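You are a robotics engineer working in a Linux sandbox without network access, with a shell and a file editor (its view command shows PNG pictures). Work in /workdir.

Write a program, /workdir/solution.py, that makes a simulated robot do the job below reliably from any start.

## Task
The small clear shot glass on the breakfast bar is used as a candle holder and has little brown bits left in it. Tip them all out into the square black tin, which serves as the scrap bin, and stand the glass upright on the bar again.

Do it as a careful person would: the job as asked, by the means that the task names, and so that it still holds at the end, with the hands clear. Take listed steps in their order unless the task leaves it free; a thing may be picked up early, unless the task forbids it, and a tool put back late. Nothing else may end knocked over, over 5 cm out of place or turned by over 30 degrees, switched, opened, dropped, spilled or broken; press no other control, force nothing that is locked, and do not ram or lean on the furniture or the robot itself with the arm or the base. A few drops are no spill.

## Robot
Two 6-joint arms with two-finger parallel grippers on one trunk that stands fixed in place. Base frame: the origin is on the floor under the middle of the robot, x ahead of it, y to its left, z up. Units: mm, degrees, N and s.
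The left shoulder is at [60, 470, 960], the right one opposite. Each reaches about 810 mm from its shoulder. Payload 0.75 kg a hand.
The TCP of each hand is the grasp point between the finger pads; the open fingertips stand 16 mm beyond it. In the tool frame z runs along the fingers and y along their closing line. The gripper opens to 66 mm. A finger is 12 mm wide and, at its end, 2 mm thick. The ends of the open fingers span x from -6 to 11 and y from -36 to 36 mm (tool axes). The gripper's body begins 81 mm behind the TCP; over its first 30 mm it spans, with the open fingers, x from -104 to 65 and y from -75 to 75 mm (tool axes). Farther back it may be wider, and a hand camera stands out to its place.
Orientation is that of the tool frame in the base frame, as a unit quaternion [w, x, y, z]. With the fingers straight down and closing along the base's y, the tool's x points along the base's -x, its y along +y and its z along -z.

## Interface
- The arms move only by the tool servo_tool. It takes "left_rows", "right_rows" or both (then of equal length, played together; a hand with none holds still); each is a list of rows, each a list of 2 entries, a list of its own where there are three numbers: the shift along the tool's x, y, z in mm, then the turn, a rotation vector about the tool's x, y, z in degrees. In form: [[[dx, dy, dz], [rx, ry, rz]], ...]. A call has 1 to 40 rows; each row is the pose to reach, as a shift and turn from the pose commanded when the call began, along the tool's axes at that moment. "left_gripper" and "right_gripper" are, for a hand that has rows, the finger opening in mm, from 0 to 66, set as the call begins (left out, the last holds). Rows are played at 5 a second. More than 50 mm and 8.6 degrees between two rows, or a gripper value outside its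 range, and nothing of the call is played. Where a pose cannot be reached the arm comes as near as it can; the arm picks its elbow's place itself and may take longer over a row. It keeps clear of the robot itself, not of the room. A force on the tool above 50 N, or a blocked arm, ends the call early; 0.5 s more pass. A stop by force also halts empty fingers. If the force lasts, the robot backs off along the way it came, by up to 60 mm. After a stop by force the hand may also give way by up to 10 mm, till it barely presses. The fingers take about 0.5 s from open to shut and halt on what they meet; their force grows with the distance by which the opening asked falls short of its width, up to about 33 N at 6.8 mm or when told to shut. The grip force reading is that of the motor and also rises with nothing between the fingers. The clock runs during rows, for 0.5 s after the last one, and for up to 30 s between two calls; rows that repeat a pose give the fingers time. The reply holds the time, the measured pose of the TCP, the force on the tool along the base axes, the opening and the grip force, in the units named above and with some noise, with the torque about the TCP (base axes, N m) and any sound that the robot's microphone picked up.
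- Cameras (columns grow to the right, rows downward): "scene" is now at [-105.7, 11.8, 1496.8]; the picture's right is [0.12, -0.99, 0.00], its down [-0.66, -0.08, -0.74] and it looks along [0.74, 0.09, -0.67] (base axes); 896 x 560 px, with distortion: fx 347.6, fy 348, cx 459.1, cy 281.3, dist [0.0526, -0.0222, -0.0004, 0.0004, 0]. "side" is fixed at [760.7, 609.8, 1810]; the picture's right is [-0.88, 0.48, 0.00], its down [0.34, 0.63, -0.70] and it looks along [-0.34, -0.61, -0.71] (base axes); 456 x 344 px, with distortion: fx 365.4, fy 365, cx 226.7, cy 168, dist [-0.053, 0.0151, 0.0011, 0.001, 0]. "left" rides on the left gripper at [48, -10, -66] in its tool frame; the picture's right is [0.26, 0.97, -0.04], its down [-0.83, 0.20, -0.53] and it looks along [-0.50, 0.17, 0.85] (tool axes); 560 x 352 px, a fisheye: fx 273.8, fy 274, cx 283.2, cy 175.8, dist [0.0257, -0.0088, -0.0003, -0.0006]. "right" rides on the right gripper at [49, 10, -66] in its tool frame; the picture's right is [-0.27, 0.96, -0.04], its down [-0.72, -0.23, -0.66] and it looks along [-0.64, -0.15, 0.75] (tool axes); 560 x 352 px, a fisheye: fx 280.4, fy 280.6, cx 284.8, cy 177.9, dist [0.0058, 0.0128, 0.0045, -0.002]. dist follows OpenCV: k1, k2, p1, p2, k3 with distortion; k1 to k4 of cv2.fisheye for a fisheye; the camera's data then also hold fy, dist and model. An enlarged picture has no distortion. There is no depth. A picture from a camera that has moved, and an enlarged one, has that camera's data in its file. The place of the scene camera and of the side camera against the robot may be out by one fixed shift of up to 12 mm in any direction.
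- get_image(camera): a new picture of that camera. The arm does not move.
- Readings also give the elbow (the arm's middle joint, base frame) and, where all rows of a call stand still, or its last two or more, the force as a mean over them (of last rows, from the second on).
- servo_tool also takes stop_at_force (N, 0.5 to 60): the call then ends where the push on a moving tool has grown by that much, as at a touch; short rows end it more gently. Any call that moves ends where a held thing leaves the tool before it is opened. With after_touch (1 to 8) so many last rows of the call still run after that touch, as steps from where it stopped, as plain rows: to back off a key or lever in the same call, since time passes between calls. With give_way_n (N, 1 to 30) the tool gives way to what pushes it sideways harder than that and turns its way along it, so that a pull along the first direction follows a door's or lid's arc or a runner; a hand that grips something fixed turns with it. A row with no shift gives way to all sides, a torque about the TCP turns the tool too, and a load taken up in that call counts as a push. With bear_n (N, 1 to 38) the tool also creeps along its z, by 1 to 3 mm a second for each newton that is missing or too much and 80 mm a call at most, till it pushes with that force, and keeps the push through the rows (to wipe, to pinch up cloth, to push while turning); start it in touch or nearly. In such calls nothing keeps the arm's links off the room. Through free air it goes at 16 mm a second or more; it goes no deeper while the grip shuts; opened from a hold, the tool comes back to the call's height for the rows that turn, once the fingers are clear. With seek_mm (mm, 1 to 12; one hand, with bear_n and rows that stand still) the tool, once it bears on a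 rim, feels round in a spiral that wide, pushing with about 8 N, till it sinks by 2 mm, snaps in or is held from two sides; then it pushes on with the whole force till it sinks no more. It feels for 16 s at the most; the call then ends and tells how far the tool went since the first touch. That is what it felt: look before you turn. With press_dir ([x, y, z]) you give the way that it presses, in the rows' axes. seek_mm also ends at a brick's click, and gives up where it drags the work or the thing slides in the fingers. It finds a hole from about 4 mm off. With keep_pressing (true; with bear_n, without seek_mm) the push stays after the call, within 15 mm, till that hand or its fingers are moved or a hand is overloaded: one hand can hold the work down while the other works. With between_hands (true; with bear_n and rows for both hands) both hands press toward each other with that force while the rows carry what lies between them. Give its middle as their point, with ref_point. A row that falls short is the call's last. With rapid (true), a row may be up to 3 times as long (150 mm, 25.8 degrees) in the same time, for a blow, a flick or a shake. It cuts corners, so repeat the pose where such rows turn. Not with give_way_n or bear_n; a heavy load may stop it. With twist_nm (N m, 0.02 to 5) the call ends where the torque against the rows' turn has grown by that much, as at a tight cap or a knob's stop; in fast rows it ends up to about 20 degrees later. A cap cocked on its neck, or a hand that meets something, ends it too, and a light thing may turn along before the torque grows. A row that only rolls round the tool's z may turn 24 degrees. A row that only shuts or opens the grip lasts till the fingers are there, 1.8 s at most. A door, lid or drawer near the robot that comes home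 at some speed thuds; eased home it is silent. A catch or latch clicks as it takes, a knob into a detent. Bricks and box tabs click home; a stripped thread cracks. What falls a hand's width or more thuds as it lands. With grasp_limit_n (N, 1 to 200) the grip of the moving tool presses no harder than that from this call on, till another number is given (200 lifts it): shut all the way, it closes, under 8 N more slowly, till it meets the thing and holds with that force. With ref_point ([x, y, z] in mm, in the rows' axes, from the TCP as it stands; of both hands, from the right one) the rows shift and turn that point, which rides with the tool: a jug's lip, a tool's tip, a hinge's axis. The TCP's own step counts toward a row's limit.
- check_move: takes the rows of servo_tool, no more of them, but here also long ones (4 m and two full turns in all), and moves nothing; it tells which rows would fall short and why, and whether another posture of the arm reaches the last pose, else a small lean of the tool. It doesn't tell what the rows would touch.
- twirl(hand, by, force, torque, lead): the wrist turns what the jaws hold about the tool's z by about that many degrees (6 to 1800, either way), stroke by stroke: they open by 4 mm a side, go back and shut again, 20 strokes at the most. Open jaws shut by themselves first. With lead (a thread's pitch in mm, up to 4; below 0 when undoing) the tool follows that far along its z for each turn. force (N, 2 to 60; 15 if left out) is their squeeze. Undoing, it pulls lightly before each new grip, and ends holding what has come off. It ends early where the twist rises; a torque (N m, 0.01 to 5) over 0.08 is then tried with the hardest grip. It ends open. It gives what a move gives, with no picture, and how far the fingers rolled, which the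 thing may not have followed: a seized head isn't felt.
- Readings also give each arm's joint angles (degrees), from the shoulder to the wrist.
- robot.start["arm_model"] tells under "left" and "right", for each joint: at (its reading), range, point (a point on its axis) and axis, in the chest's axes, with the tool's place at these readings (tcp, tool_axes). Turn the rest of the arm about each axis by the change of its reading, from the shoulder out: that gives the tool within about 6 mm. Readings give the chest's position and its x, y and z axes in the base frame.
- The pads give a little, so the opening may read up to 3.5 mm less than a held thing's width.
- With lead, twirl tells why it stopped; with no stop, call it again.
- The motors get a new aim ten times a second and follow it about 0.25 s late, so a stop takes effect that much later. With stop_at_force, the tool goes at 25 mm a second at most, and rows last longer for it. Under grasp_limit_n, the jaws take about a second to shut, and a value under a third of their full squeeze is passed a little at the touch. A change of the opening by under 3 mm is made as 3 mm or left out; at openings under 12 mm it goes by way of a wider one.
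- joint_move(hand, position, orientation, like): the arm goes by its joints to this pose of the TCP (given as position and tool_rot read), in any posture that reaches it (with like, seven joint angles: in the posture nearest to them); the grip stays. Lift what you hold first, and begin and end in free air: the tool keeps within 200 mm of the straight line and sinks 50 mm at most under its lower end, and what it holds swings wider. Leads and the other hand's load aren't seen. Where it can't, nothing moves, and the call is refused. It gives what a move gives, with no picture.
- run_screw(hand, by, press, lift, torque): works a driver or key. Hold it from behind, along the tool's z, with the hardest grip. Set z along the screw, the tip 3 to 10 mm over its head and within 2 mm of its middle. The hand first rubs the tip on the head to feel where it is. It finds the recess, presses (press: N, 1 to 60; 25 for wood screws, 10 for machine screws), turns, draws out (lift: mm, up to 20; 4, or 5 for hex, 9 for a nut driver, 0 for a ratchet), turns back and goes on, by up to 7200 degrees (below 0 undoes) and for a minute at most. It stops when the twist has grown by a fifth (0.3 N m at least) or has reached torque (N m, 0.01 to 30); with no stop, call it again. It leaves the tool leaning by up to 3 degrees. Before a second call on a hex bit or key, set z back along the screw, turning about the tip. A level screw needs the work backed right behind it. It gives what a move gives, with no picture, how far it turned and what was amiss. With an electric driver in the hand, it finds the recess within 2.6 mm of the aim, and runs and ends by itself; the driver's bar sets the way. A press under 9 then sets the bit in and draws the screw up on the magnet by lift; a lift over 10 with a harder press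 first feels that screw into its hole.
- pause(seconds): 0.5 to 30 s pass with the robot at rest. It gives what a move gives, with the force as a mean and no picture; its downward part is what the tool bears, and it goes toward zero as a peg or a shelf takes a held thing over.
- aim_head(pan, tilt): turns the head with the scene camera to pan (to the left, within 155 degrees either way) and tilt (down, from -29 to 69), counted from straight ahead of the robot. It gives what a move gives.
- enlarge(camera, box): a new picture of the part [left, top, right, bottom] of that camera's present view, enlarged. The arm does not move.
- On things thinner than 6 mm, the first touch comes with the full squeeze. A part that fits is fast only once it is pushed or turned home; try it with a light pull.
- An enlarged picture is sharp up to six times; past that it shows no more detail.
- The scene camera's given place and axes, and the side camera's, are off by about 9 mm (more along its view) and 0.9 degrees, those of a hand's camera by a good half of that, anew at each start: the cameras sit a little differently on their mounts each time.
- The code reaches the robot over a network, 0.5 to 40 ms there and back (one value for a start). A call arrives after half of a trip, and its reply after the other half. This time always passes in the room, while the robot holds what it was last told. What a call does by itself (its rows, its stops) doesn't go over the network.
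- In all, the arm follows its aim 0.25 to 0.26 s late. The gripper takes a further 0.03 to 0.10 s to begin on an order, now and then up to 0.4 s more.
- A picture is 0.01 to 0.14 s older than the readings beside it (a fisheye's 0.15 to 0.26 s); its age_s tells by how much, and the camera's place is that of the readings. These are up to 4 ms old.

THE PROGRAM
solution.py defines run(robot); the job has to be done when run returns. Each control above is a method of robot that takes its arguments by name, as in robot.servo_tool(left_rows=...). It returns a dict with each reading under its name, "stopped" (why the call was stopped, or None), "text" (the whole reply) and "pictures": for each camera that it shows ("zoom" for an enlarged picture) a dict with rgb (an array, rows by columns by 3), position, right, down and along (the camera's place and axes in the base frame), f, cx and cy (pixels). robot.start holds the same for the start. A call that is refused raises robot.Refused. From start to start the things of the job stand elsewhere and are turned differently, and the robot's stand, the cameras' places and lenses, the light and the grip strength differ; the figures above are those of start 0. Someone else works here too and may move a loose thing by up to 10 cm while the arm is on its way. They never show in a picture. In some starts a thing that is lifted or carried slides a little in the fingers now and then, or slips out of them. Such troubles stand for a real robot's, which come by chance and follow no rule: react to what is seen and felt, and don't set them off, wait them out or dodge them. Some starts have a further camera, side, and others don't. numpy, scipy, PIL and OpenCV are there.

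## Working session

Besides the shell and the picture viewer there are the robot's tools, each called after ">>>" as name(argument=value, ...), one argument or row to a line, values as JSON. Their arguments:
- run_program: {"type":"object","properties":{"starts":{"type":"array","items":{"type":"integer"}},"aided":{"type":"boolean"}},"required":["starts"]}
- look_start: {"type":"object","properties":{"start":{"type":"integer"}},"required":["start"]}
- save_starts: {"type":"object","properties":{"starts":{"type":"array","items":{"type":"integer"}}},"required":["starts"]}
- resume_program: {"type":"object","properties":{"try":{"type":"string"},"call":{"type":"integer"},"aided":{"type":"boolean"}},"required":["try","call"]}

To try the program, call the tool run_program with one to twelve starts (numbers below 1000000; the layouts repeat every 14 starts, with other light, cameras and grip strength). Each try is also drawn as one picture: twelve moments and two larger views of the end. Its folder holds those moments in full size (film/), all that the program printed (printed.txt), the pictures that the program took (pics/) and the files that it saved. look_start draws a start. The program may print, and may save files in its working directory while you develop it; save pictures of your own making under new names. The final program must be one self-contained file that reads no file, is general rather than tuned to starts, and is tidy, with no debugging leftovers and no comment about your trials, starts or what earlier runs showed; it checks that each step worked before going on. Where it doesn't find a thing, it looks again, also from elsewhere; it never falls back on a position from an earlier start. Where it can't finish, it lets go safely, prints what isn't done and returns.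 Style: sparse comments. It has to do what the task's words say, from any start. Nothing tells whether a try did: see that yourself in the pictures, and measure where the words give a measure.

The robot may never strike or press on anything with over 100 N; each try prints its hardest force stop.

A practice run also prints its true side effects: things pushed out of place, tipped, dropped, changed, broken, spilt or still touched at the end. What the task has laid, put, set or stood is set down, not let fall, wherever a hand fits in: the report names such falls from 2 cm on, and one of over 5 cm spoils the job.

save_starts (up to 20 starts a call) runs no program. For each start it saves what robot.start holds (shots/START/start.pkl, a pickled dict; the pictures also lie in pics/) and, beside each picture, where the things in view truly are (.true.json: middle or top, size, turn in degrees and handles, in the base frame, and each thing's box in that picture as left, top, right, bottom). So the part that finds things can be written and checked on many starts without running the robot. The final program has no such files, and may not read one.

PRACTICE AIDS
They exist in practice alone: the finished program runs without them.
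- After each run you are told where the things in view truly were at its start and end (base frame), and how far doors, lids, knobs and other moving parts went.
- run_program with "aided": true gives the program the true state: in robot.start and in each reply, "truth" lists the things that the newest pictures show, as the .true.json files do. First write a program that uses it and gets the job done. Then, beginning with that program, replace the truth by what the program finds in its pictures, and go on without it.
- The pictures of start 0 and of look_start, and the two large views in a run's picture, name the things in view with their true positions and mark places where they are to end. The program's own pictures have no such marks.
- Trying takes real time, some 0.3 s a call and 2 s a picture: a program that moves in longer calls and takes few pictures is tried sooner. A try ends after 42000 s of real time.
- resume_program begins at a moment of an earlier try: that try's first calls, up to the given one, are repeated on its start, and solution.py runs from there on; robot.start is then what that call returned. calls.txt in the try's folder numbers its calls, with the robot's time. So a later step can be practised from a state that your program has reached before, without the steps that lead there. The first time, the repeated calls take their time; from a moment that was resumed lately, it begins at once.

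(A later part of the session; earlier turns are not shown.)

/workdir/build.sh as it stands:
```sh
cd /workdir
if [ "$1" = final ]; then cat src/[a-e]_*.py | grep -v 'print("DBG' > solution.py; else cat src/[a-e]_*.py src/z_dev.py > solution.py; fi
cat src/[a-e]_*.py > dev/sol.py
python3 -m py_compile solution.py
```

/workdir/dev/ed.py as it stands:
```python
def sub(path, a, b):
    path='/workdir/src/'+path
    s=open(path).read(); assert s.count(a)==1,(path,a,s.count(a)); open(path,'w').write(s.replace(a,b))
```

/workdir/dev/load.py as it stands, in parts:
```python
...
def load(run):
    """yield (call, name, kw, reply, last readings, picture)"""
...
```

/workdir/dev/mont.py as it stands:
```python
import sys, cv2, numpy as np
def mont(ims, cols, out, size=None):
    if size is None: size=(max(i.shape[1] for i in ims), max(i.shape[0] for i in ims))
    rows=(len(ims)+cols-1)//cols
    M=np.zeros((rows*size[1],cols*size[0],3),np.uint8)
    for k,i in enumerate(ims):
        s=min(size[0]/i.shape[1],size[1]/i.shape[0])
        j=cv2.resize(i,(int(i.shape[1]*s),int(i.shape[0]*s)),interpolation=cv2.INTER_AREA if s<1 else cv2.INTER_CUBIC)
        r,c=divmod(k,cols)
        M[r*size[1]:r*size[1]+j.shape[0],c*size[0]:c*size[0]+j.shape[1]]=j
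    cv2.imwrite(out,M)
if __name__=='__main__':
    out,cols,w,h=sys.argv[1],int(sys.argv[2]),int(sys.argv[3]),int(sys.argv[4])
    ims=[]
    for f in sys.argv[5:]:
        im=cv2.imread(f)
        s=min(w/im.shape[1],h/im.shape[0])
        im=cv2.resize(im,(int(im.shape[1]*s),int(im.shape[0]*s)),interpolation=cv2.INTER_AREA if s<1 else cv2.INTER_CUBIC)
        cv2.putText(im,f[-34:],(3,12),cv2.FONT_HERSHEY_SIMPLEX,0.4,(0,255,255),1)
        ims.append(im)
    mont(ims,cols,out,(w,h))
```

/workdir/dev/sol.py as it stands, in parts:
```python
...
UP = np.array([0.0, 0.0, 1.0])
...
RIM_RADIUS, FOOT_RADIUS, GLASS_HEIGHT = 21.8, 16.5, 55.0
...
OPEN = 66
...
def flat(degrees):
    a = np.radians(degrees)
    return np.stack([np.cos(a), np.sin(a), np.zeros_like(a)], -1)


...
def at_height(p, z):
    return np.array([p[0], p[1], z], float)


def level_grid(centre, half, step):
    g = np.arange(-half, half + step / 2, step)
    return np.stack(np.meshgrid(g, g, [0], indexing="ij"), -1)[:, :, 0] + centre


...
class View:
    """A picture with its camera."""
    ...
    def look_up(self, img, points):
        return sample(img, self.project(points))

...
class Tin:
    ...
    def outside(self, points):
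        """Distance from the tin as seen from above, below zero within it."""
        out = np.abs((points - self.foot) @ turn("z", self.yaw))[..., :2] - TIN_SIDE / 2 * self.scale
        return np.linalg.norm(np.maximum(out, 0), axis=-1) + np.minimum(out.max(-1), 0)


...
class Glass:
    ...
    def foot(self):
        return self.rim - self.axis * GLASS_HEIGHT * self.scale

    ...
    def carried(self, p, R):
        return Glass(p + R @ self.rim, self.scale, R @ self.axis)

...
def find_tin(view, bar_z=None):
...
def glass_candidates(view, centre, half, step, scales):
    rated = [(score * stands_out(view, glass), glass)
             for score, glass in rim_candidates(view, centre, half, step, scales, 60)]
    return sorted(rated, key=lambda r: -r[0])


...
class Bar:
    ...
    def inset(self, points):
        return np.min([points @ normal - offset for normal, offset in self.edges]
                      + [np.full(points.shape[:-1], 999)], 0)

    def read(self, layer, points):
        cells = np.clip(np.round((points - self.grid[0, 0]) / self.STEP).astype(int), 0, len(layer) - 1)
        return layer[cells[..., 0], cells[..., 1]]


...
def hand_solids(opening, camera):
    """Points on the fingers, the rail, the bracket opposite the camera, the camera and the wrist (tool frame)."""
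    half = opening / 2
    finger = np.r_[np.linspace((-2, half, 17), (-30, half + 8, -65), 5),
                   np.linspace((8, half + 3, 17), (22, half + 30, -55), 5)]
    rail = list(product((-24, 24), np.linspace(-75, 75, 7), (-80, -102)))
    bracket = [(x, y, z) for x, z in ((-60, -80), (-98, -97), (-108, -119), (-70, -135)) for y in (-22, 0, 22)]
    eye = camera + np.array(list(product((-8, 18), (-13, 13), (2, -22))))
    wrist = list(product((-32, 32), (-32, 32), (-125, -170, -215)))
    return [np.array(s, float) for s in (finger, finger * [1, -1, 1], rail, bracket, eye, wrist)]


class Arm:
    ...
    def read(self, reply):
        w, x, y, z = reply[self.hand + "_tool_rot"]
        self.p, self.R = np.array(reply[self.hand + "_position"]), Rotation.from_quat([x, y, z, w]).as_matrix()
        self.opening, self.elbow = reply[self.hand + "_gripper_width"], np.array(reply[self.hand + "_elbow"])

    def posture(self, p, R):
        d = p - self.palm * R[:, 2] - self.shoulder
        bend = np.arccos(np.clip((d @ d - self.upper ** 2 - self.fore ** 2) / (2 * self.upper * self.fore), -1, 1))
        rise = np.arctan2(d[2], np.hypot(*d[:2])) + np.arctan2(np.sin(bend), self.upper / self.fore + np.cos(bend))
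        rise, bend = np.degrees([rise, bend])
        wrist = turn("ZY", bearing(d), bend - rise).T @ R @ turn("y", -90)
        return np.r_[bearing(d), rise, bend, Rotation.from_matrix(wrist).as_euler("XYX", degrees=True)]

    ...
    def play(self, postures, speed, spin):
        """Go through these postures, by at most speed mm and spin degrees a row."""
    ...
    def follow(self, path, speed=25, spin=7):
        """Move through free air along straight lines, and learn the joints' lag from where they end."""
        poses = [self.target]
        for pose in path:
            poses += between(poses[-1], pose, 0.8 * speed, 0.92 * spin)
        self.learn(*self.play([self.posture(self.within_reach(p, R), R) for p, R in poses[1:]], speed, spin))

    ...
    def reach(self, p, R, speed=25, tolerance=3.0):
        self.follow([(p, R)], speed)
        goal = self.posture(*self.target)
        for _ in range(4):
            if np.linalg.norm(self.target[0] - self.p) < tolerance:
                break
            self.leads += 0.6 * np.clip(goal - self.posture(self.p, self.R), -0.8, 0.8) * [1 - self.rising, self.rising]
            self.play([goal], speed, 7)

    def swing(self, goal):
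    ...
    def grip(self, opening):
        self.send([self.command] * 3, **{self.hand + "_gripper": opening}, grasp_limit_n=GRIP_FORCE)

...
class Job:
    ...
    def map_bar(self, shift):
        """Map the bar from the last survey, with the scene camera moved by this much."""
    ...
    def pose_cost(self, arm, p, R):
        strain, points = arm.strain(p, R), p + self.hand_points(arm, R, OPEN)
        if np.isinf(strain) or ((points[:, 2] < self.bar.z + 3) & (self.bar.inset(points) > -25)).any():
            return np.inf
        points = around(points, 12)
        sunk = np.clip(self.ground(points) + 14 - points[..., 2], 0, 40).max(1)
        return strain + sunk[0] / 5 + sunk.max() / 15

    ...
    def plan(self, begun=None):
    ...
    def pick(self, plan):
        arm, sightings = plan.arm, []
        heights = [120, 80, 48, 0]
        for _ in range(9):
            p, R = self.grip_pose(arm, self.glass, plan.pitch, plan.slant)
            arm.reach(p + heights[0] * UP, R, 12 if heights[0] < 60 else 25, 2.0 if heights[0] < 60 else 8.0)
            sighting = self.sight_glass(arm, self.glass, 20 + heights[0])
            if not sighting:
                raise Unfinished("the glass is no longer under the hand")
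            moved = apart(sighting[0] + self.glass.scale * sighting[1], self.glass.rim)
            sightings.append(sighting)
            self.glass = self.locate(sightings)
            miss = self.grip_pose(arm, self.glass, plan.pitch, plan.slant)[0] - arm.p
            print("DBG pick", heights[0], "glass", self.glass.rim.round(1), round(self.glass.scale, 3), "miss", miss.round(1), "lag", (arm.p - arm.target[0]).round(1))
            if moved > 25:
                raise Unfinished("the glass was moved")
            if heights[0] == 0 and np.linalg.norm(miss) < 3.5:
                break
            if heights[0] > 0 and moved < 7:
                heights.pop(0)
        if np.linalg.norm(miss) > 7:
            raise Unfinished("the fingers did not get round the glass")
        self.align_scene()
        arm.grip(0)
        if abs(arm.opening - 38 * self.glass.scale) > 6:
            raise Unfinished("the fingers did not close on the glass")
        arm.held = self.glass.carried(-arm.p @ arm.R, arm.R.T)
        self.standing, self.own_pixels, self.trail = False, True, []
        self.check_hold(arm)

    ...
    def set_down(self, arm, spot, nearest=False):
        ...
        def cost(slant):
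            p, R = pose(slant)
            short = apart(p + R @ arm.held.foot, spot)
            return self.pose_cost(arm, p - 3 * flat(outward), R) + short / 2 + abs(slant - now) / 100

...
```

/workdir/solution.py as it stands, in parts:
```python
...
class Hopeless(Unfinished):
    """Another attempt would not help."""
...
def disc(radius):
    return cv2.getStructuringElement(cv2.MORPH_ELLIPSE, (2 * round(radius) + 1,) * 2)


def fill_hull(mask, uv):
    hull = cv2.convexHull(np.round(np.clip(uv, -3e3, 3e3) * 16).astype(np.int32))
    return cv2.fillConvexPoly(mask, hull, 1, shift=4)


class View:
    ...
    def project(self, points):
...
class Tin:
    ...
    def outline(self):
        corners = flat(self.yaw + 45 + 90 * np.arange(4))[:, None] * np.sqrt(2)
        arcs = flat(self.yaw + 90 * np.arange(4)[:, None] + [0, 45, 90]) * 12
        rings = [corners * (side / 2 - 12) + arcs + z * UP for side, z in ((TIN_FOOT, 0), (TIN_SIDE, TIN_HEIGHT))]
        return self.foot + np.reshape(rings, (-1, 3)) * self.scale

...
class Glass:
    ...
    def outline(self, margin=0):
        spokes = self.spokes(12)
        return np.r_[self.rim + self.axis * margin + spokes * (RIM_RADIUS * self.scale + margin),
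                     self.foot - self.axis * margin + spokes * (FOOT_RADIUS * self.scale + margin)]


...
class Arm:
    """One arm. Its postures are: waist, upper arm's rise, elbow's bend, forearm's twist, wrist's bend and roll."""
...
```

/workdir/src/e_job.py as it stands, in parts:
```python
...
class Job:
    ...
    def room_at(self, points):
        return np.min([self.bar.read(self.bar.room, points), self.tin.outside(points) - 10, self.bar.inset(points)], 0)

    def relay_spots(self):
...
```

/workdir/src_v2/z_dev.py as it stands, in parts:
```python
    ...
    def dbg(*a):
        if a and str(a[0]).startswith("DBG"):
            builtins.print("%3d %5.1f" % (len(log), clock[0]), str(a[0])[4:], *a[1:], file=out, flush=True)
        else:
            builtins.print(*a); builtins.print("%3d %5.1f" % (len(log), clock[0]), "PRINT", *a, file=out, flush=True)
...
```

```bash
cd /workdir && grep -v "spot\|sight" runs/018_start500011/dbg.txt | cut -c1-150; grep -n "MOVED\|plan\|pick 0" runs/018_start3011/dbg.txt
```

```text
  0   0.0    true [729.0, -227.0] [863.0, 915.0] 0
  0   0.0 truetin [695. 172.]
  3   7.1    true [729.0, -227.0] [863.0, 915.0] 0
  4   7.1 map tin [711. 158. 882.] 19 0.97 glass [ 722. -234.  936.] shift [0. 0. 0.]
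  4   7.1 plan 13.7 right 42 14 [616.08248243  -7.71760592 882.43937592]
  9  24.3    true [729.0, -227.0] [863.0, 915.0] 0
  9  24.3 map tin [713. 165. 853.] 19 0.97 glass [ 724. -227.  907.] shift [  3.   7. -29.]
  9  24.3 plan 12.8 right 42 14 [618.78162346  -0.81042392 853.21026569]
 12  28.0    true [729.0, -227.0] [863.0, 915.0] 0
 12  28.0 pick 120 glass [ 726.1 -224.   906.7] 0.94 miss [   0.     7.4 -118.8] lag [ 1.7 -4.5 -1.1]
 16  31.1    true [729.0, -227.0] [863.0, 915.0] 0
 16  31.1 pick 80 glass [ 726.4 -220.9  906.8] 0.939 miss [  0.8   4.2 -73.9] lag [-0.4 -1.1 -6. ]
 19  33.7    true [729.0, -227.0] [863.0, 915.0] 0
 19  33.7 pick 48 glass [ 727.  -218.6  906.3] 0.941 miss [  1.1   2.9 -47.6] lag [-0.5 -0.6 -0.9]
 26  40.4    true [729.0, -227.0] [863.0, 915.0] 0
 26  40.4 pick 0 glass [ 727.9 -214.6  906.1] 0.942 miss [1.  2.7 4.7] lag [-0.2  1.3 -4.9]
 32  45.1    true [729.0, -227.0] [863.0, 915.0] 0
 32  45.1 pick 0 glass [ 728.1 -214.9  906.5] 0.941 miss [ 1.5 -1.7  1.2] lag [-1.2  1.4 -0.9]
 32  45.1 map tin [717. 177. 853.] 19 0.97 glass [ 728. -215.  906.] shift [  7.  19. -29.]
 34  46.6    true [728.0, -227.0] [863.0, 916.0] 1
 34  46.6 hold [ 17.2  -0.7 -16.5] 0.98 34.6 lag [-0.5 -0.7 -0.6] foot 2
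 34  46.6 plan 11.5 right 39 22 [632.61382738   1.13548159 853.13635492]
 39  52.0    true [729.0, -227.0] [877.0, 930.0] 1
 39  52.0 hold [ 17.3  -0.2 -16.5] 0.98 34.6 lag [ 1.  -0.9 -0.8] foot 15
 41  54.2    true [681.0, -118.0] [870.0, 924.0] 1
 41  54.2 hold [ 17.3  -0.3 -16.4] 1.0 34.6 lag [-0.  -2.1 -7.1] foot 9
 43  56.1    true [631.0, -5.0] [877.0, 931.0] 1
 43  56.1 hold [ 16.8  -0.5 -16.4] 1.0 34.6 lag [-0.6  0.4 -1.5] foot 14
 45  58.4 down 6 -2.2
 46  60.9 down 3 -5.0
 47  63.4 down 0 4.0
 48  65.5 down -3 0.5
 49  68.0 down -6 4.1
 50  69.3 down -9 6.6
 51  69.3    true [635.0, -3.0] [863.0, 916.0] 1
 51  69.3 hold [ 17.4  -0.3 -17. ] 1.0 34.6 lag [2.9 0.2 6.6] foot 0
 55  75.0    true [635.0, -3.0] [863.0, 915.0] 0
 59  87.3    true [635.0, -3.0] [863.0, 915.0] 0
 60  87.3 map tin [716. 177. 853.] 18 0.96 glass [639.   4. 906.] shift [  7.  19. -29.]
 60  87.3 plan 6.8 left 36 9 None
 65 102.2    true [635.0, -3.0] [863.0, 915.0] 0
 65 102.2 map tin [714. 174. 857.] 18 0.96 glass [637.   1. 910.] shift [  5.  16. -25.]
 65 102.2 plan 7.0 left 36 9 None
 68 105.5    true [635.0, -3.0] [863.0, 915.0] 0
 68 105.5 pick 120 glass [637.6   0.8 910.2] 0.943 miss [   9.2   -4.1 -118.1] lag [-1.5 -2.7 -1.6]
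 71 107.9    true [635.0, -3.0] [863.0, 915.0] 0
 71 107.9 pick 80 glass [638.1   1.  910.3] 0.943 miss [  3.7   5.6 -84.6] lag [-3.1 -5.5  4.7]
 76 112.5    true [635.0, -3.0] [863.0, 915.0] 0
 76 112.5 pick 48 glass [639.3   1.2 909.8] 0.944 miss [  0.9   0.7 -49.5] lag [ 0.3 -0.5  1. ]
 83 119.3    true [635.0, -3.0] [863.0, 915.0] 0
 83 119.3 pick 0 glass [641.    1.8 909.8] 0.945 miss [ 1.1  1.1 -5.8] lag [ 0.6 -0.6  5.8]
 90 124.9    true [635.0, -3.0] [863.0, 915.0] 0
 90 124.9 pick 0 glass [641.3   1.9 909.7] 0.945 miss [-0.1  1.6 -6.2] lag [ 0.4 -1.4  6.1]
 97 130.5    true [635.0, -3.0] [863.0, 915.0] 0
 97 130.5 pick 0 glass [641.3   2.1 909.5] 0.946 miss [-0.4  1.4 -6.6] lag [ 0.3 -1.2  6.4]
104 136.2    true [635.0, -3.0] [863.0, 915.0] 0
104 136.2 pick 0 glass [641.4   2.3 909.6] 0.946 miss [-0.8  1.2 -6.4] lag [ 1.  -1.   6.5]
111 141.8    true [635.0, -3.0] [863.0, 915.0] 0
111 141.8 pick 0 glass [641.3   2.2 909.4] 0.946 miss [-1.   0.2 -6.5] lag [ 0.9 -0.3  6.3]
118 147.4    true [635.0, -3.0] [863.0, 915.0] 0
118 147.4 pick 0 glass [641.6   2.5 909.8] 0.946 miss [-0.4  0.5 -5.4] lag [ 0.6 -0.2  5.8]
118 147.4 map tin [719. 176. 857.] 18 0.96 glass [642.   3. 910.] shift [  9.  18. -25.]
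120 148.9    true [642.0, 10.0] [863.0, 916.0] 1
120 148.9 hold [  9.7  -0.1 -12.3] 1.0 35.4 lag [ 9.2 11.5  5.3] foot 1
126 157.4    true [634.0, 1.0] [910.0, 965.0] 2
126 157.4 MOVED brownie tin [695. 172.] [692. 169.]
126 157.4 hold [  9.7  -0.4 -12.2] 1.0 35.4 lag [  0.1   0.7 -18.7] foot 49
129 159.6    true [634.0, 0.0] [931.0, 984.0] 1
129 159.6 hold [  9.6  -0.5 -12.1] 1.0 35.4 lag [ 0.5 -0.3  1.8] foot 69
131 162.2    true [666.0, 122.0] [867.0, 926.0] 7
131 162.2 hold [  9.7  -0.4 -12.5] 1.0 35.4 lag [ -1.2   8.3 -58.7] foot 9
131 162.2 tin below [700. 172. 857.] 20 0.99 was [719. 176. 857.] 18 dist 66
133 164.9    true [668.0, 116.0] [933.0, 986.0] 1
133 164.9 hold [  9.6  -0.2 -12.3] 1.0 35.4 lag [0.1 0.7 4.6] foot 72
133 164.9 tin below [694. 171. 857.] 18 0.97 was [700. 172. 857.] 20 dist 58
135 167.2    true [707.0, 164.0] [866.0, 922.0] 4
135 167.2 hold [  9.6  -0.4 -12.2] 1.0 35.4 lag [ -0.1  -0.6 -54.1] foot 7
135 167.2 tin below [703. 171. 857.] 20 0.9 was [694. 171. 857.] 18 dist 22
135 167.2 pour 1.5 [22, 22] [97, 97, 97, 86, 88, 88, 88, 88, 88, 86, 96, 96, 99, 105, 109, 109, 116, 123, 123]
139 175.0 lag [-1.6  1.1 -8.8] 35.4
140 180.1 lag [-4.4 -0.2 -9.6] 35.4
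142 185.4    true [715.0, 168.0] [936.0, 990.0] 2
142 185.4 hold [  9.9  -0.6 -12.2] 0.98 35.4 lag [ -0.9   2.  -10. ] foot 76
142 185.4 floor 0.0
144 188.0    true [645.0, 72.0] [922.0, 975.0] 1
144 188.0 hold [ 10.   -0.6 -12.3] 1.0 35.4 lag [-1.3 -1.1 -6.4] foot 61
146 189.6    true [643.0, 15.0] [924.0, 977.0] 1
146 189.6 hold [  9.9  -0.4 -12.3] 1.0 35.4 lag [ 0.5  2.7 -5.3] foot 62
150 197.8 down 7 4.9
151 199.5 down 4 4.3
152 200.4 down 1 5.5
153 201.6 down -2 6.2
154 201.6    true [643.0, 10.0] [867.0, 921.0] 1
154 201.6 hold [ 10.1  -0.3 -12.3] 1.0 35.4 lag [-0.4 -1.1  6.2] foot 5
158 207.4    true [642.0, 10.0] [863.0, 915.0] 0
160 217.7 PRINT Done: the bits are in the tin and the glass stands on the bar.
6:  4   8.1 plan 5.2 right 45 22 [587.86727663 -39.89685195 882.85926892]
12: 11  24.6 plan 11.8 right 42 14 [626.6366558  -10.75106277 851.83105458]
24: 27  40.1 pick 0 glass [ 728.2 -215.   905.9] 0.945 miss [-0.1  2.4 -1. ] lag [0.8 0.8 1.4]
28: 29  41.9 plan 11.9 right 39 22 [630.35360457  -0.78493098 852.54322274]
52: 59  81.9 plan 5.9 left 36 14 None
56: 64  96.7 plan 6.2 left 36 14 None
68: 87 119.6 pick 0 glass [638.6  -2.3 909.4] 0.948 miss [ 1.1 -0.   1.2] lag [-0.3 -0.  -1.6]
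```

```bash
cd /workdir && cat dev/t7.py; cat > /tmp/edge.py <<'EOF'
import sys,glob,json,cv2,numpy as np
sys.path.insert(0,'/workdir/dev'); import sol
from mont import mont
T=[]
for d,g in (('016_start211',(631,-10)),('017_start3011',(633,-8)),('017_start10025',(645,-29))):
    f=sorted(glob.glob(f'/workdir/runs/{d}/pics/*_left.png'))[-1]
    cam=json.load(open(f[:-3]+'json')); cam['rgb']=cv2.imread(f); v=sol.View(cam)
    grid=sol.level_grid(np.array([g[0],g[1],858.]),150,0.75)
    im=v.look_up(v.rgb,grid)[::-1,::-1].copy()
    for k in range(0,401,40): cv2.line(im,(0,k),(8,k),(0,255,255)); cv2.line(im,(k,0),(k,8),(0,255,255))
    T.append(im)
mont(T,3,'/tmp/z.png')
EOF
python3 /tmp/edge.py
```

```text
import pickle,sys,json,time
sys.path.insert(0,'dev')
from mont import mont
from sol import *
import sol
sol.print=lambda *a:None
ims=[]
for i in range(14):
    s=pickle.load(open(f'shots/{i}/start.pkl','rb')); T={o['name']:o for o in json.load(open(f'shots/{i}/pics/000_scene.true.json'))['things']}
    class Rb:
        start=s
        def get_image(self,camera): return s
    J=Job(Rb()); V=J.scene()
    t=T['brownie tin']; c=at_height(t['centre'],t['foot_top_z'][0])
    J.tin=tin=find_tin(V) or Tin(c,t['yaw'],t['size'][0]/200)
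    g=T['shot glass']; gr=at_height(g['centre'],g['foot_top_z'][1])
    z,sc=(tin.foot[2],tin.scale)
    C=glass_candidates(V,at_height(c,z+55*sc),650,1.5,[sc*.96,sc*1.04])
    G=C[0][1]; sh=gr-G.rim
    if np.linalg.norm(sh)>80: print(i,'hidden'); continue
    J.overview=V; J.spotted=Glass(G.rim,sc,UP); J.glass=Glass(gr,sc,UP); t0=time.time(); J.map_bar(sh); t1=time.time()
    if i<14:
        try: P=J.plan()
        except Unfinished as e: print(i,e); continue
        p,R=J.grip_pose(P.arm,J.glass,P.pitch,P.slant)
        print(i,'%.1f %.1f'%(t1-t0,time.time()-t1),round(P.cost,1),P.arm.hand,P.pitch,P.slant,P.spot,P.arm.posture(p,R).round(),np.round(J.best_pour(P.arm,J.glass.carried(-p@R,R.T),np.sign(P.slant)),1) if P.spot is None else '')
    B=J.bar; im=V.look_up(V.rgb,B.grid)[...,::-1].copy()
    im[...,2]=np.where(B.heights>0,np.clip(100+B.heights*1.3,0,255),im[...,2]); im[np.abs(B.inset(B.grid))<3]=(0,255,0)
    if i<14:
        for q in p+J.hand_points(P.arm,R,66):
            a=((q-B.grid[0,0])/5).round().astype(int); im[a[0],a[1]]=(255,255,0)
    ims.append(np.ascontiguousarray(im[::-1,::-1][20:-20,20:-20]))
mont(ims[:35],7,'dev/m1.png',(240,240))
```

View /tmp/z.png

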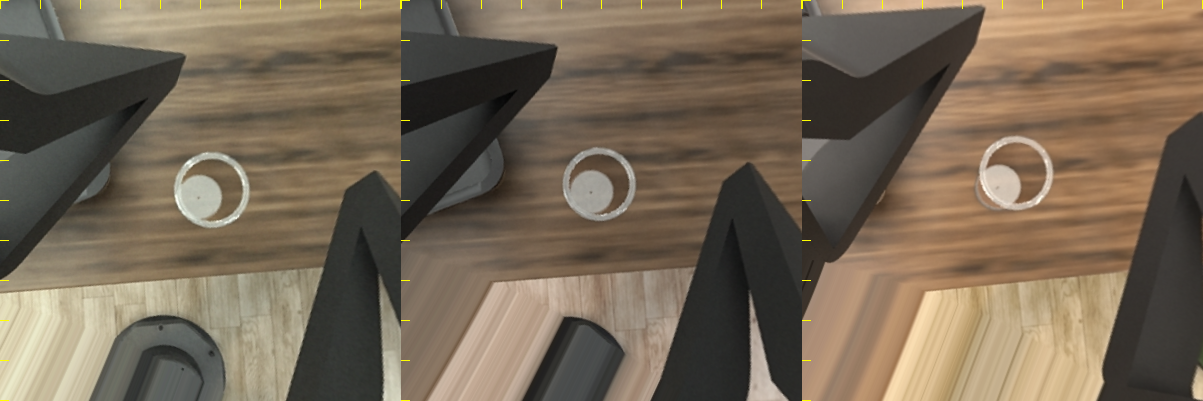

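```bash
cd /workdir && cat > /tmp/e4.py <<'EOF'
import sys; sys.path.insert(0,'/workdir/dev')
from ed import sub
sub('d_arm.py','''    finger = np.r_[np.linspace((-2, half, 17), (-30, half + 8, -65), 5),
''','''    finger = np.r_[np.linspace((-2, half, 17), (-30, half + 8, -65), 5),
                   np.linspace((-2, half + 3, 17), (-28, half + 33, -60), 5),
''')
sub('d_arm.py','''        self.follow([(p, R)], speed)
        goal = self.posture(*self.target)
        for _ in range(4):
            if np.linalg.norm(self.target[0] - self.p) < tolerance:
                break
            self.leads += 0.6 * np.clip(goal - self.posture(self.p, self.R), -0.8, 0.8) * [1 - self.rising, self.rising]
            self.play([goal], speed, 7)
''','''        """Go to a pose and work off the lag. Where something holds the hand up, ease off and say False."""
        leads = self.leads.copy()
        self.follow([(p, R)], speed)
        goal, heights = self.posture(*self.target), [self.p[2]]
        for _ in range(4):
            if np.linalg.norm(self.target[0] - self.p) < tolerance:
                break
            self.leads += 0.6 * np.clip(goal - self.posture(self.p, self.R), -0.8, 0.8) * [1 - self.rising, self.rising]
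            self.play([goal], speed, 7)
            heights.append(self.p[2])
            if len(heights) > 3 and min(heights) > max(p[2] + 3, heights[0] - 1.5):
                self.leads = leads
                self.play([self.posture(self.p + 2 * UP, self.R)], speed, 7)
                return False
        return True
''')
sub('e_job.py','''            arm.reach(p + heights[0] * UP, R, 12 if heights[0] < 60 else 25, 2.0 if heights[0] < 60 else 8.0)
''','''            speed, tolerance = (12, 2.0) if heights[0] < 60 else (25, 8.0)
            free = arm.reach(p + heights[0] * UP, R, speed, tolerance)
''')
sub('e_job.py','''            if heights[0] == 0 and np.linalg.norm(miss) < 3.5:
                break
''','''            if heights[0] == 0 and (np.linalg.norm(miss) < 3.5 or not free and arm.opening < OPEN - 3):
                break
            if heights[0] == 0 and not free:
                arm.grip(2 * RIM_RADIUS * self.glass.scale + 6)  # narrower fingers may pass what they rest on
''')
sub('e_job.py','''print("DBG pick", heights[0],''','''print("DBG pick", heights[0], "" if free else "BLOCKED",''')
sub('e_job.py','''            return self.pose_cost(arm, p - 3 * flat(outward), R) + short / 2''','''            return min(self.pose_cost(arm, p - 3 * flat(outward), R), 10) + short / 2''')
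EOF
python3 /tmp/e4.py; sh build.sh; cat > dev/t11.py <<'EOF'
import pickle,sys,json,time,glob,os
sys.path.insert(0,'dev')
from sol import *
import sol
sol.print=lambda *a:None
true=Tin(np.array([695,172,863.]),20,0.945)
for d in sorted(glob.glob('runs/01[1-9]_start*')+glob.glob('runs/02*_start*')):
    n=int(d.split('start')[1])
    if n%14!=1 or d.startswith(('runs/013','runs/012','runs/017')) or not os.path.exists(d+'/start.pkl'): continue
    s=pickle.load(open(d+'/start.pkl','rb'))
    f=sorted(glob.glob(d+'/pics/*_scene.png'))[1]
    cam=json.load(open(f[:-3]+'json')); cam['rgb']=cv2.imread(f)[...,::-1]
    class Rb: start=s
    J=Job(Rb()); V=View(cam)
    J.tin=tin=find_tin(V); z,sc=tin.foot[2],tin.scale
    G=glass_candidates(V,at_height([715,-220],z+55*sc),80,1.5,[sc*.96,sc*1.04])[0][1]
    gr=np.array([729,-217,907.]); off=gr-[729,-227,915]
    J.overview=V; J.spotted=Glass(G.rim,sc,UP); J.glass=Glass(gr,0.945,UP); J.map_bar(gr-G.rim)
    P=J.plan(); q=P.spot-[0,4,0]
    J.glass=J.glass.carried(at_height(q+[4,4,0],858)-J.glass.foot,np.eye(3)); J.tin.foot=J.tin.foot+[3,0,3]; J.bar.z+=3
    try: Q=J.plan(); Q=(round(Q.cost,1),Q.arm.hand,Q.pitch,int(Q.slant),Q.spot)
    except Exception as e: Q=e
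    print(d[5:],P.pitch,P.slant,round(P.cost,1),P.spot.round()[:2],'inset est %.0f true %.0f'%(J.bar.inset(P.spot),q[0]-571+0.075*(q[1]+10)),'tin est %.0f true %.0f'%(J.tin.outside(P.spot),true.outside(q)),Q)
EOF
python3 dev/t11.py
```

```text
011_start15 42 14 15.7 [627. -16.] inset est 44 true 55 tin est 61 true 72 (np.float64(7.1), 'left', 36, 9, None)
014_start43 39 -22 18.5 [636. -14.] inset est 44 true 64 tin est 67 true 69 (np.float64(12.6), 'left', 27, 14, None)
015_start15 42 14 15.7 [627. -16.] inset est 44 true 55 tin est 61 true 72 (np.float64(7.1), 'left', 36, 9, None)
015_start29 42 14 16.1 [629. -14.] inset est 45 true 58 tin est 63 true 70 (np.float64(8.2), 'left', 36, 14, None)
018_start3011 42 -14 15.6 [630. -23.] inset est 45 true 58 tin est 75 true 78 (np.float64(10.4), 'left', 27, 14, None)
018_start500011 42 14 13.1 [623.  -2.] inset est 39 true 52 tin est 63 true 59 (np.float64(7.3), 'left', 36, 14, None)
```

```bash
cd /workdir && cat > /tmp/e5.py <<'EOF'
import sys; sys.path.insert(0,'/workdir/dev')
from ed import sub
sub('e_job.py','''        return np.min([self.bar.read(self.bar.room, points), self.tin.outside(points) - 10, self.bar.inset(points)], 0)
''','''        gaps = self.bar.read(self.bar.room, points), self.tin.outside(points) - 16, self.bar.inset(points) + 6
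        return np.min(gaps, 0)
''')
EOF
python3 /tmp/e5.py; sh build.sh; python3 dev/t11.py; python3 dev/t7.py
```

```text
011_start15 42 14 11.0 [617. -16.] inset est 34 true 45 tin est 66 true 74 (np.float64(5.2), 'left', 36, 14, None)
014_start43 42 -14 14.5 [626.  -4.] inset est 34 true 55 tin est 64 true 60 (np.float64(9.0), 'left', 36, 9, None)
015_start15 42 14 11.0 [617. -16.] inset est 34 true 45 tin est 66 true 74 (np.float64(5.2), 'left', 36, 14, None)
015_start29 42 -14 11.5 [619.  -4.] inset est 36 true 48 tin est 60 true 62 (np.float64(6.9), 'left', 36, 14, None)
018_start3011 42 -14 10.2 [620. -13.] inset est 36 true 49 tin est 70 true 70 (np.float64(5.6), 'left', 36, 14, None)
018_start500011 42 -14 11.6 [623. -12.] inset est 38 true 51 tin est 72 true 68 (np.float64(6.3), 'left', 36, 9, None)
0 0.2 2.1 2.1 right 36 -9 None [  16.   33.   34.  -16.   37. -160.] [  0.2 -32.   36. ]
1 0.2 1.2 14.5 right 45 -9 [612.75 -40.75 862.75] [  22.   24.   35.  -14.   36. -161.] 
2 0.2 2.1 4.8 right 39 -22 None [  34.   36.   47.  -37.   37. -131.] [  3.7 -14.    8. ]
3 0.2 2.0 0.4 right 45 32 None [-39.  96. 125.  54.  42.  93.] [ 0.2 32.  36. ]
4 0.2 1.1 0.6 left 45 45 None [-17.  61.  99.  61.  44.  77.] [ 0.3 45.  36. ]
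5 0.2 2.0 0.4 right 45 22 None [  5.  31.  45.  32.  38. 134.] [ 0.2 32.  36. ]
6 0.2 1.9 0.4 right 45 22 None [  3.  60.  78.  35.  36. 129.] [ 0.3 32.  22. ]
7 0.2 1.9 0.5 right 45 32 None [-14.  70.  93.  47.  42. 108.] [ 0.3 22.  22. ]
8 0.2 2.0 1.2 right 42 -9 None [  24.   24.   33.  -15.   35. -160.] [  0.2 -32.   36. ]
9 0.2 1.1 1.1 right 45 45 None [-46.  66. 111.  67.  43.  67.] [ 0.8 75.  36. ]
10 0.2 1.1 1.0 right 45 45 None [-44.  58. 103.  68.  42.  68.] [ 0.4 60.  36. ]
11 0.2 2.0 3.3 right 39 -9 None [  20.   17.   22.  -15.   36. -160.] [  0.2 -32.   36. ]
12 0.2 1.9 0.5 right 45 32 None [-20.  56.  90.  59.  34.  94.] [ 0.2 32.  36. ]
13 0.2 1.1 0.7 right 45 45 None [-24.  61. 106.  68.  42.  67.] [ 0.3 32.  36. ]
```

>>> run_program(
  starts=[500011,43,57,71,85,99,113,127],
  aided=true,
)

```text
start 500011: the program ran to its end; ended at 191 s after 129 calls; force stops 0; side effects: none; picture: runs/019_start500011/film.png
truly, at the start (base frame, mm): shot glass middle [729.0, -227.0, 889.0], turned 104.0 degrees; brownie tin middle [695.0, 172.0, 882.0], turned 20.0 degrees
truly, at the end (base frame, mm): shot glass middle [627.0, -17.0, 889.0], turned 119.0 degrees; brownie tin middle [695.0, 172.0, 882.0], turned 20.0 degrees
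truly, parts that move: grounds drawer slides from 0 (shut) to 71 (open) mm: 0 at the start, 0 to 0 on the way, 0 at the end; coffee mill crank turns from 0 (shut) to 360 (open) degrees: 0 at the start, 0 to 0 on the way, 0 at the end
Done: the bits are in the tin and the glass stands on the bar.

start 43: the program ran to its end; ended at 187 s after 123 calls; force stops 0; side effects: none; picture: runs/019_start43/film.png
truly, at the start (base frame, mm): shot glass middle [729.0, -227.0, 889.0], turned 104.0 degrees; brownie tin middle [695.0, 172.0, 882.0], turned 20.0 degrees
truly, at the end (base frame, mm): shot glass middle [633.0, -21.0, 889.0], turned 136.0 degrees; brownie tin middle [695.0, 172.0, 882.0], turned 20.0 degrees
truly, parts that move: grounds drawer slides from 0 (shut) to 71 (open) mm: 0 at the start, 0 to 0 on the way, 0 at the end; coffee mill crank turns from 0 (shut) to 360 (open) degrees: 0 at the start, 0 to 0 on the way, 0 at the end
Done: the bits are in the tin and the glass stands on the bar.

start 57: the program ran to its end; ended at 185 s after 131 calls; force stops 0; side effects: none; picture: runs/019_start57/film.png
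truly, at the start (base frame, mm): shot glass middle [729.0, -227.0, 889.0], turned 104.0 degrees; brownie tin middle [695.0, 172.0, 882.0], turned 20.0 degrees
truly, at the end (base frame, mm): shot glass middle [626.0, -22.0, 889.0], turned 123.0 degrees; brownie tin middle [695.0, 172.0, 882.0], turned 20.0 degrees
truly, parts that move: grounds drawer slides from 0 (shut) to 71 (open) mm: 0 at the start, 0 to 0 on the way, 0 at the end; coffee mill crank turns from 0 (shut) to 360 (open) degrees: 0 at the start, 0 to 0 on the way, 0 at the end
Done: the bits are in the tin and the glass stands on the bar.

start 71: the program ran to its end; ended at 184 s after 130 calls; force stops 0; side effects: none; picture: runs/019_start71/film.png
truly, at the start (base frame, mm): shot glass middle [729.0, -227.0, 889.0], turned 104.0 degrees; brownie tin middle [695.0, 172.0, 882.0], turned 20.0 degrees
truly, at the end (base frame, mm): shot glass middle [642.0, -25.0, 889.0], turned 117.0 degrees; brownie tin middle [695.0, 172.0, 882.0], turned 20.0 degrees
truly, parts that move: grounds drawer slides from 0 (shut) to 71 (open) mm: 0 at the start, 0 to 0 on the way, 0 at the end; coffee mill crank turns from 0 (shut) to 360 (open) degrees: 0 at the start, 0 to 0 on the way, 0 at the end
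Done: the bits are in the tin and the glass stands on the bar.

start 85: the program ran to its end; ended at 260 s after 180 calls; force stops 0; side effects: none; picture: runs/019_start85/film.png
truly, at the start (base frame, mm): shot glass middle [729.0, -227.0, 889.0], turned 104.0 degrees; brownie tin middle [695.0, 172.0, 882.0], turned 20.0 degrees
truly, at the end (base frame, mm): shot glass middle [626.0, -9.0, 889.0], turned 136.0 degrees; brownie tin middle [695.0, 172.0, 882.0], turned 20.0 degrees
truly, parts that move: grounds drawer slides from 0 (shut) to 71 (open) mm: 0 at the start, 0 to 0 on the way, 0 at the end; coffee mill crank turns from 0 (shut) to 360 (open) degrees: 0 at the start, 0 to 0 on the way, 0 at the end
Recovering: the glass slid in the fingers.
Done: the bits are in the tin and the glass stands on the bar.

start 99: the program ran to its end; ended at 333 s after 232 calls; force stops 0; side effects: none; picture: runs/019_start99/film.png
truly, at the start (base frame, mm): shot glass middle [729.0, -227.0, 889.0], turned 104.0 degrees; brownie tin middle [695.0, 172.0, 882.0], turned 20.0 degrees
truly, at the end (base frame, mm): shot glass middle [634.0, -12.0, 889.0], turned 150.0 degrees; brownie tin middle [695.0, 172.0, 882.0], turned 20.0 degrees
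truly, parts that move: grounds drawer slides from 0 (shut) to 71 (open) mm: 0 at the start, 0 to 0 on the way, 0 at the end; coffee mill crank turns from 0 (shut) to 360 (open) degrees: 0 at the start, 0 to 0 on the way, 0 at the end
Recovering: the glass slid in the fingers.
Recovering: the glass slid in the fingers.
Done: the bits are in the tin and the glass stands on the bar.

start 113: the program ran to its end; ended at 191 s after 136 calls; force stops 0; side effects: none; picture: runs/019_start113/film.png
truly, at the start (base frame, mm): shot glass middle [729.0, -227.0, 889.0], turned 104.0 degrees; brownie tin middle [695.0, 172.0, 882.0], turned 20.0 degrees
truly, at the end (base frame, mm): shot glass middle [616.0, -21.0, 889.0], turned 127.0 degrees; brownie tin middle [695.0, 172.0, 882.0], turned 20.0 degrees
truly, parts that move: grounds drawer slides from 0 (shut) to 71 (open) mm: 0 at the start, 0 to 0 on the way, 0 at the end; coffee mill crank turns from 0 (shut) to 360 (open) degrees: 0 at the start, 0 to 0 on the way, 0 at the end
Done: the bits are in the tin and the glass stands on the bar.

start 127: the program ran to its end; ended at 185 s after 126 calls; force stops 0; side effects: none; picture: runs/019_start127/film.png
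truly, at the start (base frame, mm): shot glass middle [729.0, -227.0, 889.0], turned 104.0 degrees; brownie tin middle [695.0, 172.0, 882.0], turned 20.0 degrees
truly, at the end (base frame, mm): shot glass middle [620.0, -17.0, 889.0], turned 136.0 degrees; brownie tin middle [695.0, 172.0, 882.0], turned 20.0 degrees
truly, parts that move: grounds drawer slides from 0 (shut) to 71 (open) mm: 0 at the start, 0 to 0 on the way, 0 at the end; coffee mill crank turns from 0 (shut) to 360 (open) degrees: 0 at the start, 0 to 0 on the way, 0 at the end
Done: the bits are in the tin and the glass stands on the bar.
```

```bash
cd /workdir && for d in runs/019_*; do echo == $d; grep "MOVED\|PROBLEM\|TEXT\|BLOCKED" $d/dbg.txt | cut -c1-130; grep "plan" $d/dbg.txt | awk '{printf "%s/%s/%s/%s ", $4,$5,$6,$7}'; echo; grep -c "pick 0" $d/dbg.txt; done; cat > dev/lags.py <<'EOF'
import sys,glob,re
for run in sys.argv[1:]:
  for d in sorted(glob.glob(f'/workdir/runs/{run}_start*')):
    L=[l for l in open(d+'/dbg.txt') if ' hold ' in l]
    z=[float(re.search(r'lag \[(.*?)\]',l).group(1).split()[2]) for l in L]
    print(d[14:],'min %.0f max %.0f'%(min(z),max(z)),end='; ')
EOF
python3 dev/lags.py 014 015 019
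```

```text
== runs/019_start113
6.2/right/45/-14 11.3/right/42/-14 10.8/right/42/-9 4.6/left/36/9 4.6/left/36/9 
4
== runs/019_start127
8.0/right/45/14 9.9/right/45/9 9.6/right/42/14 4.2/left/36/14 4.5/left/36/9 
4
== runs/019_start43
7.0/right/45/-14 17.6/right/42/-14 16.9/right/42/-9 11.6/left/27/14 6.9/left/36/9 
2
== runs/019_start500011
13.3/right/42/14 11.8/right/42/14 10.9/right/42/14 5.1/left/36/9 5.3/left/36/9 
3
== runs/019_start57
7.1/right/42/14 13.0/right/45/9 11.6/right/42/14 6.4/left/36/9 5.5/left/36/9 
4
== runs/019_start71
4.3/right/45/22 18.7/right/42/14 18.4/right/39/22 16.6/left/27/9 12.7/left/27/14 
4
== runs/019_start85
 95 127.4 PROBLEM Unfinished('the glass slid in the fingers') 
5.3/right/45/-14 14.7/right/42/-14 14.6/right/42/-9 7.6/left/36/14 5.4/left/36/14 7.9/left/36/9 6.8/left/36/9 
4
== runs/019_start99
 92 127.8 PROBLEM Unfinished('the glass slid in the fingers') 
150 206.9 PROBLEM Unfinished('the glass slid in the fingers') 
6.6/right/42/-22 15.3/right/39/-22 15.0/right/39/-14 9.7/left/36/9 6.6/left/36/9 8.1/left/36/9 6.8/left/36/9 8.5/left/36/9 7.1/left/36/9 
6
014_start33 min -3 max 7; 014_start34 min -6 max 9; 014_start35 min -7 max 8; 014_start36 min -7 max 9; 014_start37 min -2 max 6; 014_start38 min -3 max 8; 014_start39 min -5 max 7; 014_start40 min -5 max 8; 014_start41 min -3 max 8; 014_start42 min -5 max 8; 014_start43 min -9 max 8; 014_start44 min -16 max 9; 015_start12 min -6 max 10; 015_start15 min -8 max 9; 015_start23 min -2 max 8; 015_start29 min -12 max 8; 015_start35 min -4 max 9; 015_start38 min -2 max 6; 015_start40 min -2 max 6; 015_start41 min -6 max 8; 019_start113 min -8 max 9; 019_start127 min -8 max 12; 019_start43 min -8 max 8; 019_start500011 min -11 max 8; 019_start57 min -10 max 9; 019_start71 min -6 max 8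; 019_start85 min -8 max 9; 019_start99 min -12 max 9; 
```

```bash
cd /workdir && cat > dev/faults.py <<'EOF'


_run2 = run
def run(robot):
    g = [o for o in robot.start["truth"] if o["name"] == "brownie tin"][0]["centre"]
    tins = {0:(442,-69),1:(695,172),2:(371,165),3:(365,-142),4:(367,641),5:(458,-133),6:(524,-60),7:(495,-15),8:(524,-22),9:(400,-426),10:(366,-445),11:(465,15),12:(502,-112),13:(436,-326)}
    lay = min(tins, key=lambda k: np.hypot(tins[k][0]-g[0], tins[k][1]-g[1]))
    G, n = globals(), [0]
    gs = {0:(-60,70,0), 11:(-30,-90,0)}.get(lay); ts = {2:(70,-60,0),3:(-20,95,0),5:(-80,-50,0),12:(60,75,0),13:(90,-30,0)}.get(lay)
    if gs or ts:
        sv = Job.survey
        def survey(self):
            sv(self); n[0] += 1
            if n[0] == 1:
                if gs: self.spotted = self.glass = self.glass.carried(np.array(gs), np.eye(3))
                if ts:
                    old = self.tin.outline(); v = self.overview
                    v.hidden |= cv2.dilate(fill_hull(np.zeros_like(v.hidden), v.project(old)), disc(5))
                    self.tin.foot = self.tin.foot + ts
        Job.survey = survey
    if lay == 4:
        ft = find_tin
        def f(*a):
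            n[0] += 1
            return None if n[0] <= 4 else ft(*a)
        G["find_tin"] = f
    if lay == 6:
        cf = covered_floor
        def f(*a):
            n[0] += 1
            return 0.5 if n[0] <= 2 else cf(*a)
        G["covered_floor"] = f
    if lay == 7:
        tk = Arm.tuck
        def tuck(self, waist=None):
            self.elbow = self.elbow - 200 * UP
            tk(self, waist); print("DBG tucked", self.posture(self.p, self.R).round())
        Arm.tuck = tuck
    if lay == 8:
        def lower(self, arm, p, R):
            held, arm.held = arm.held, None
            arm.grip(OPEN); arm.follow([(arm.p + 70 * UP, arm.R)]); arm.held = held; arm.grip(0)
        Job.lower = lower
    if lay == 9:
        pk, gp = Job.pick, Job.grip_pose
        def pick(self, plan):
            n[0] += 1
            if n[0] == 1: Job.grip_pose = lambda *a: (gp(*a)[0] - 30 * UP, gp(*a)[1])
            try: pk(self, plan)
            finally: Job.grip_pose = gp
        Job.pick = pick
    if lay == 10:
        w = Job.watch
        def watch(self, arm):
            n[0] += 1
            if n[0] == 1: raise Hopeless("injected")
            return w(self, arm)
        Job.watch = watch
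    _run2(robot)
EOF
sh build.sh; cat dev/faults.py >> solution.py; python3 -m py_compile solution.py
```

```text
(no output)
```

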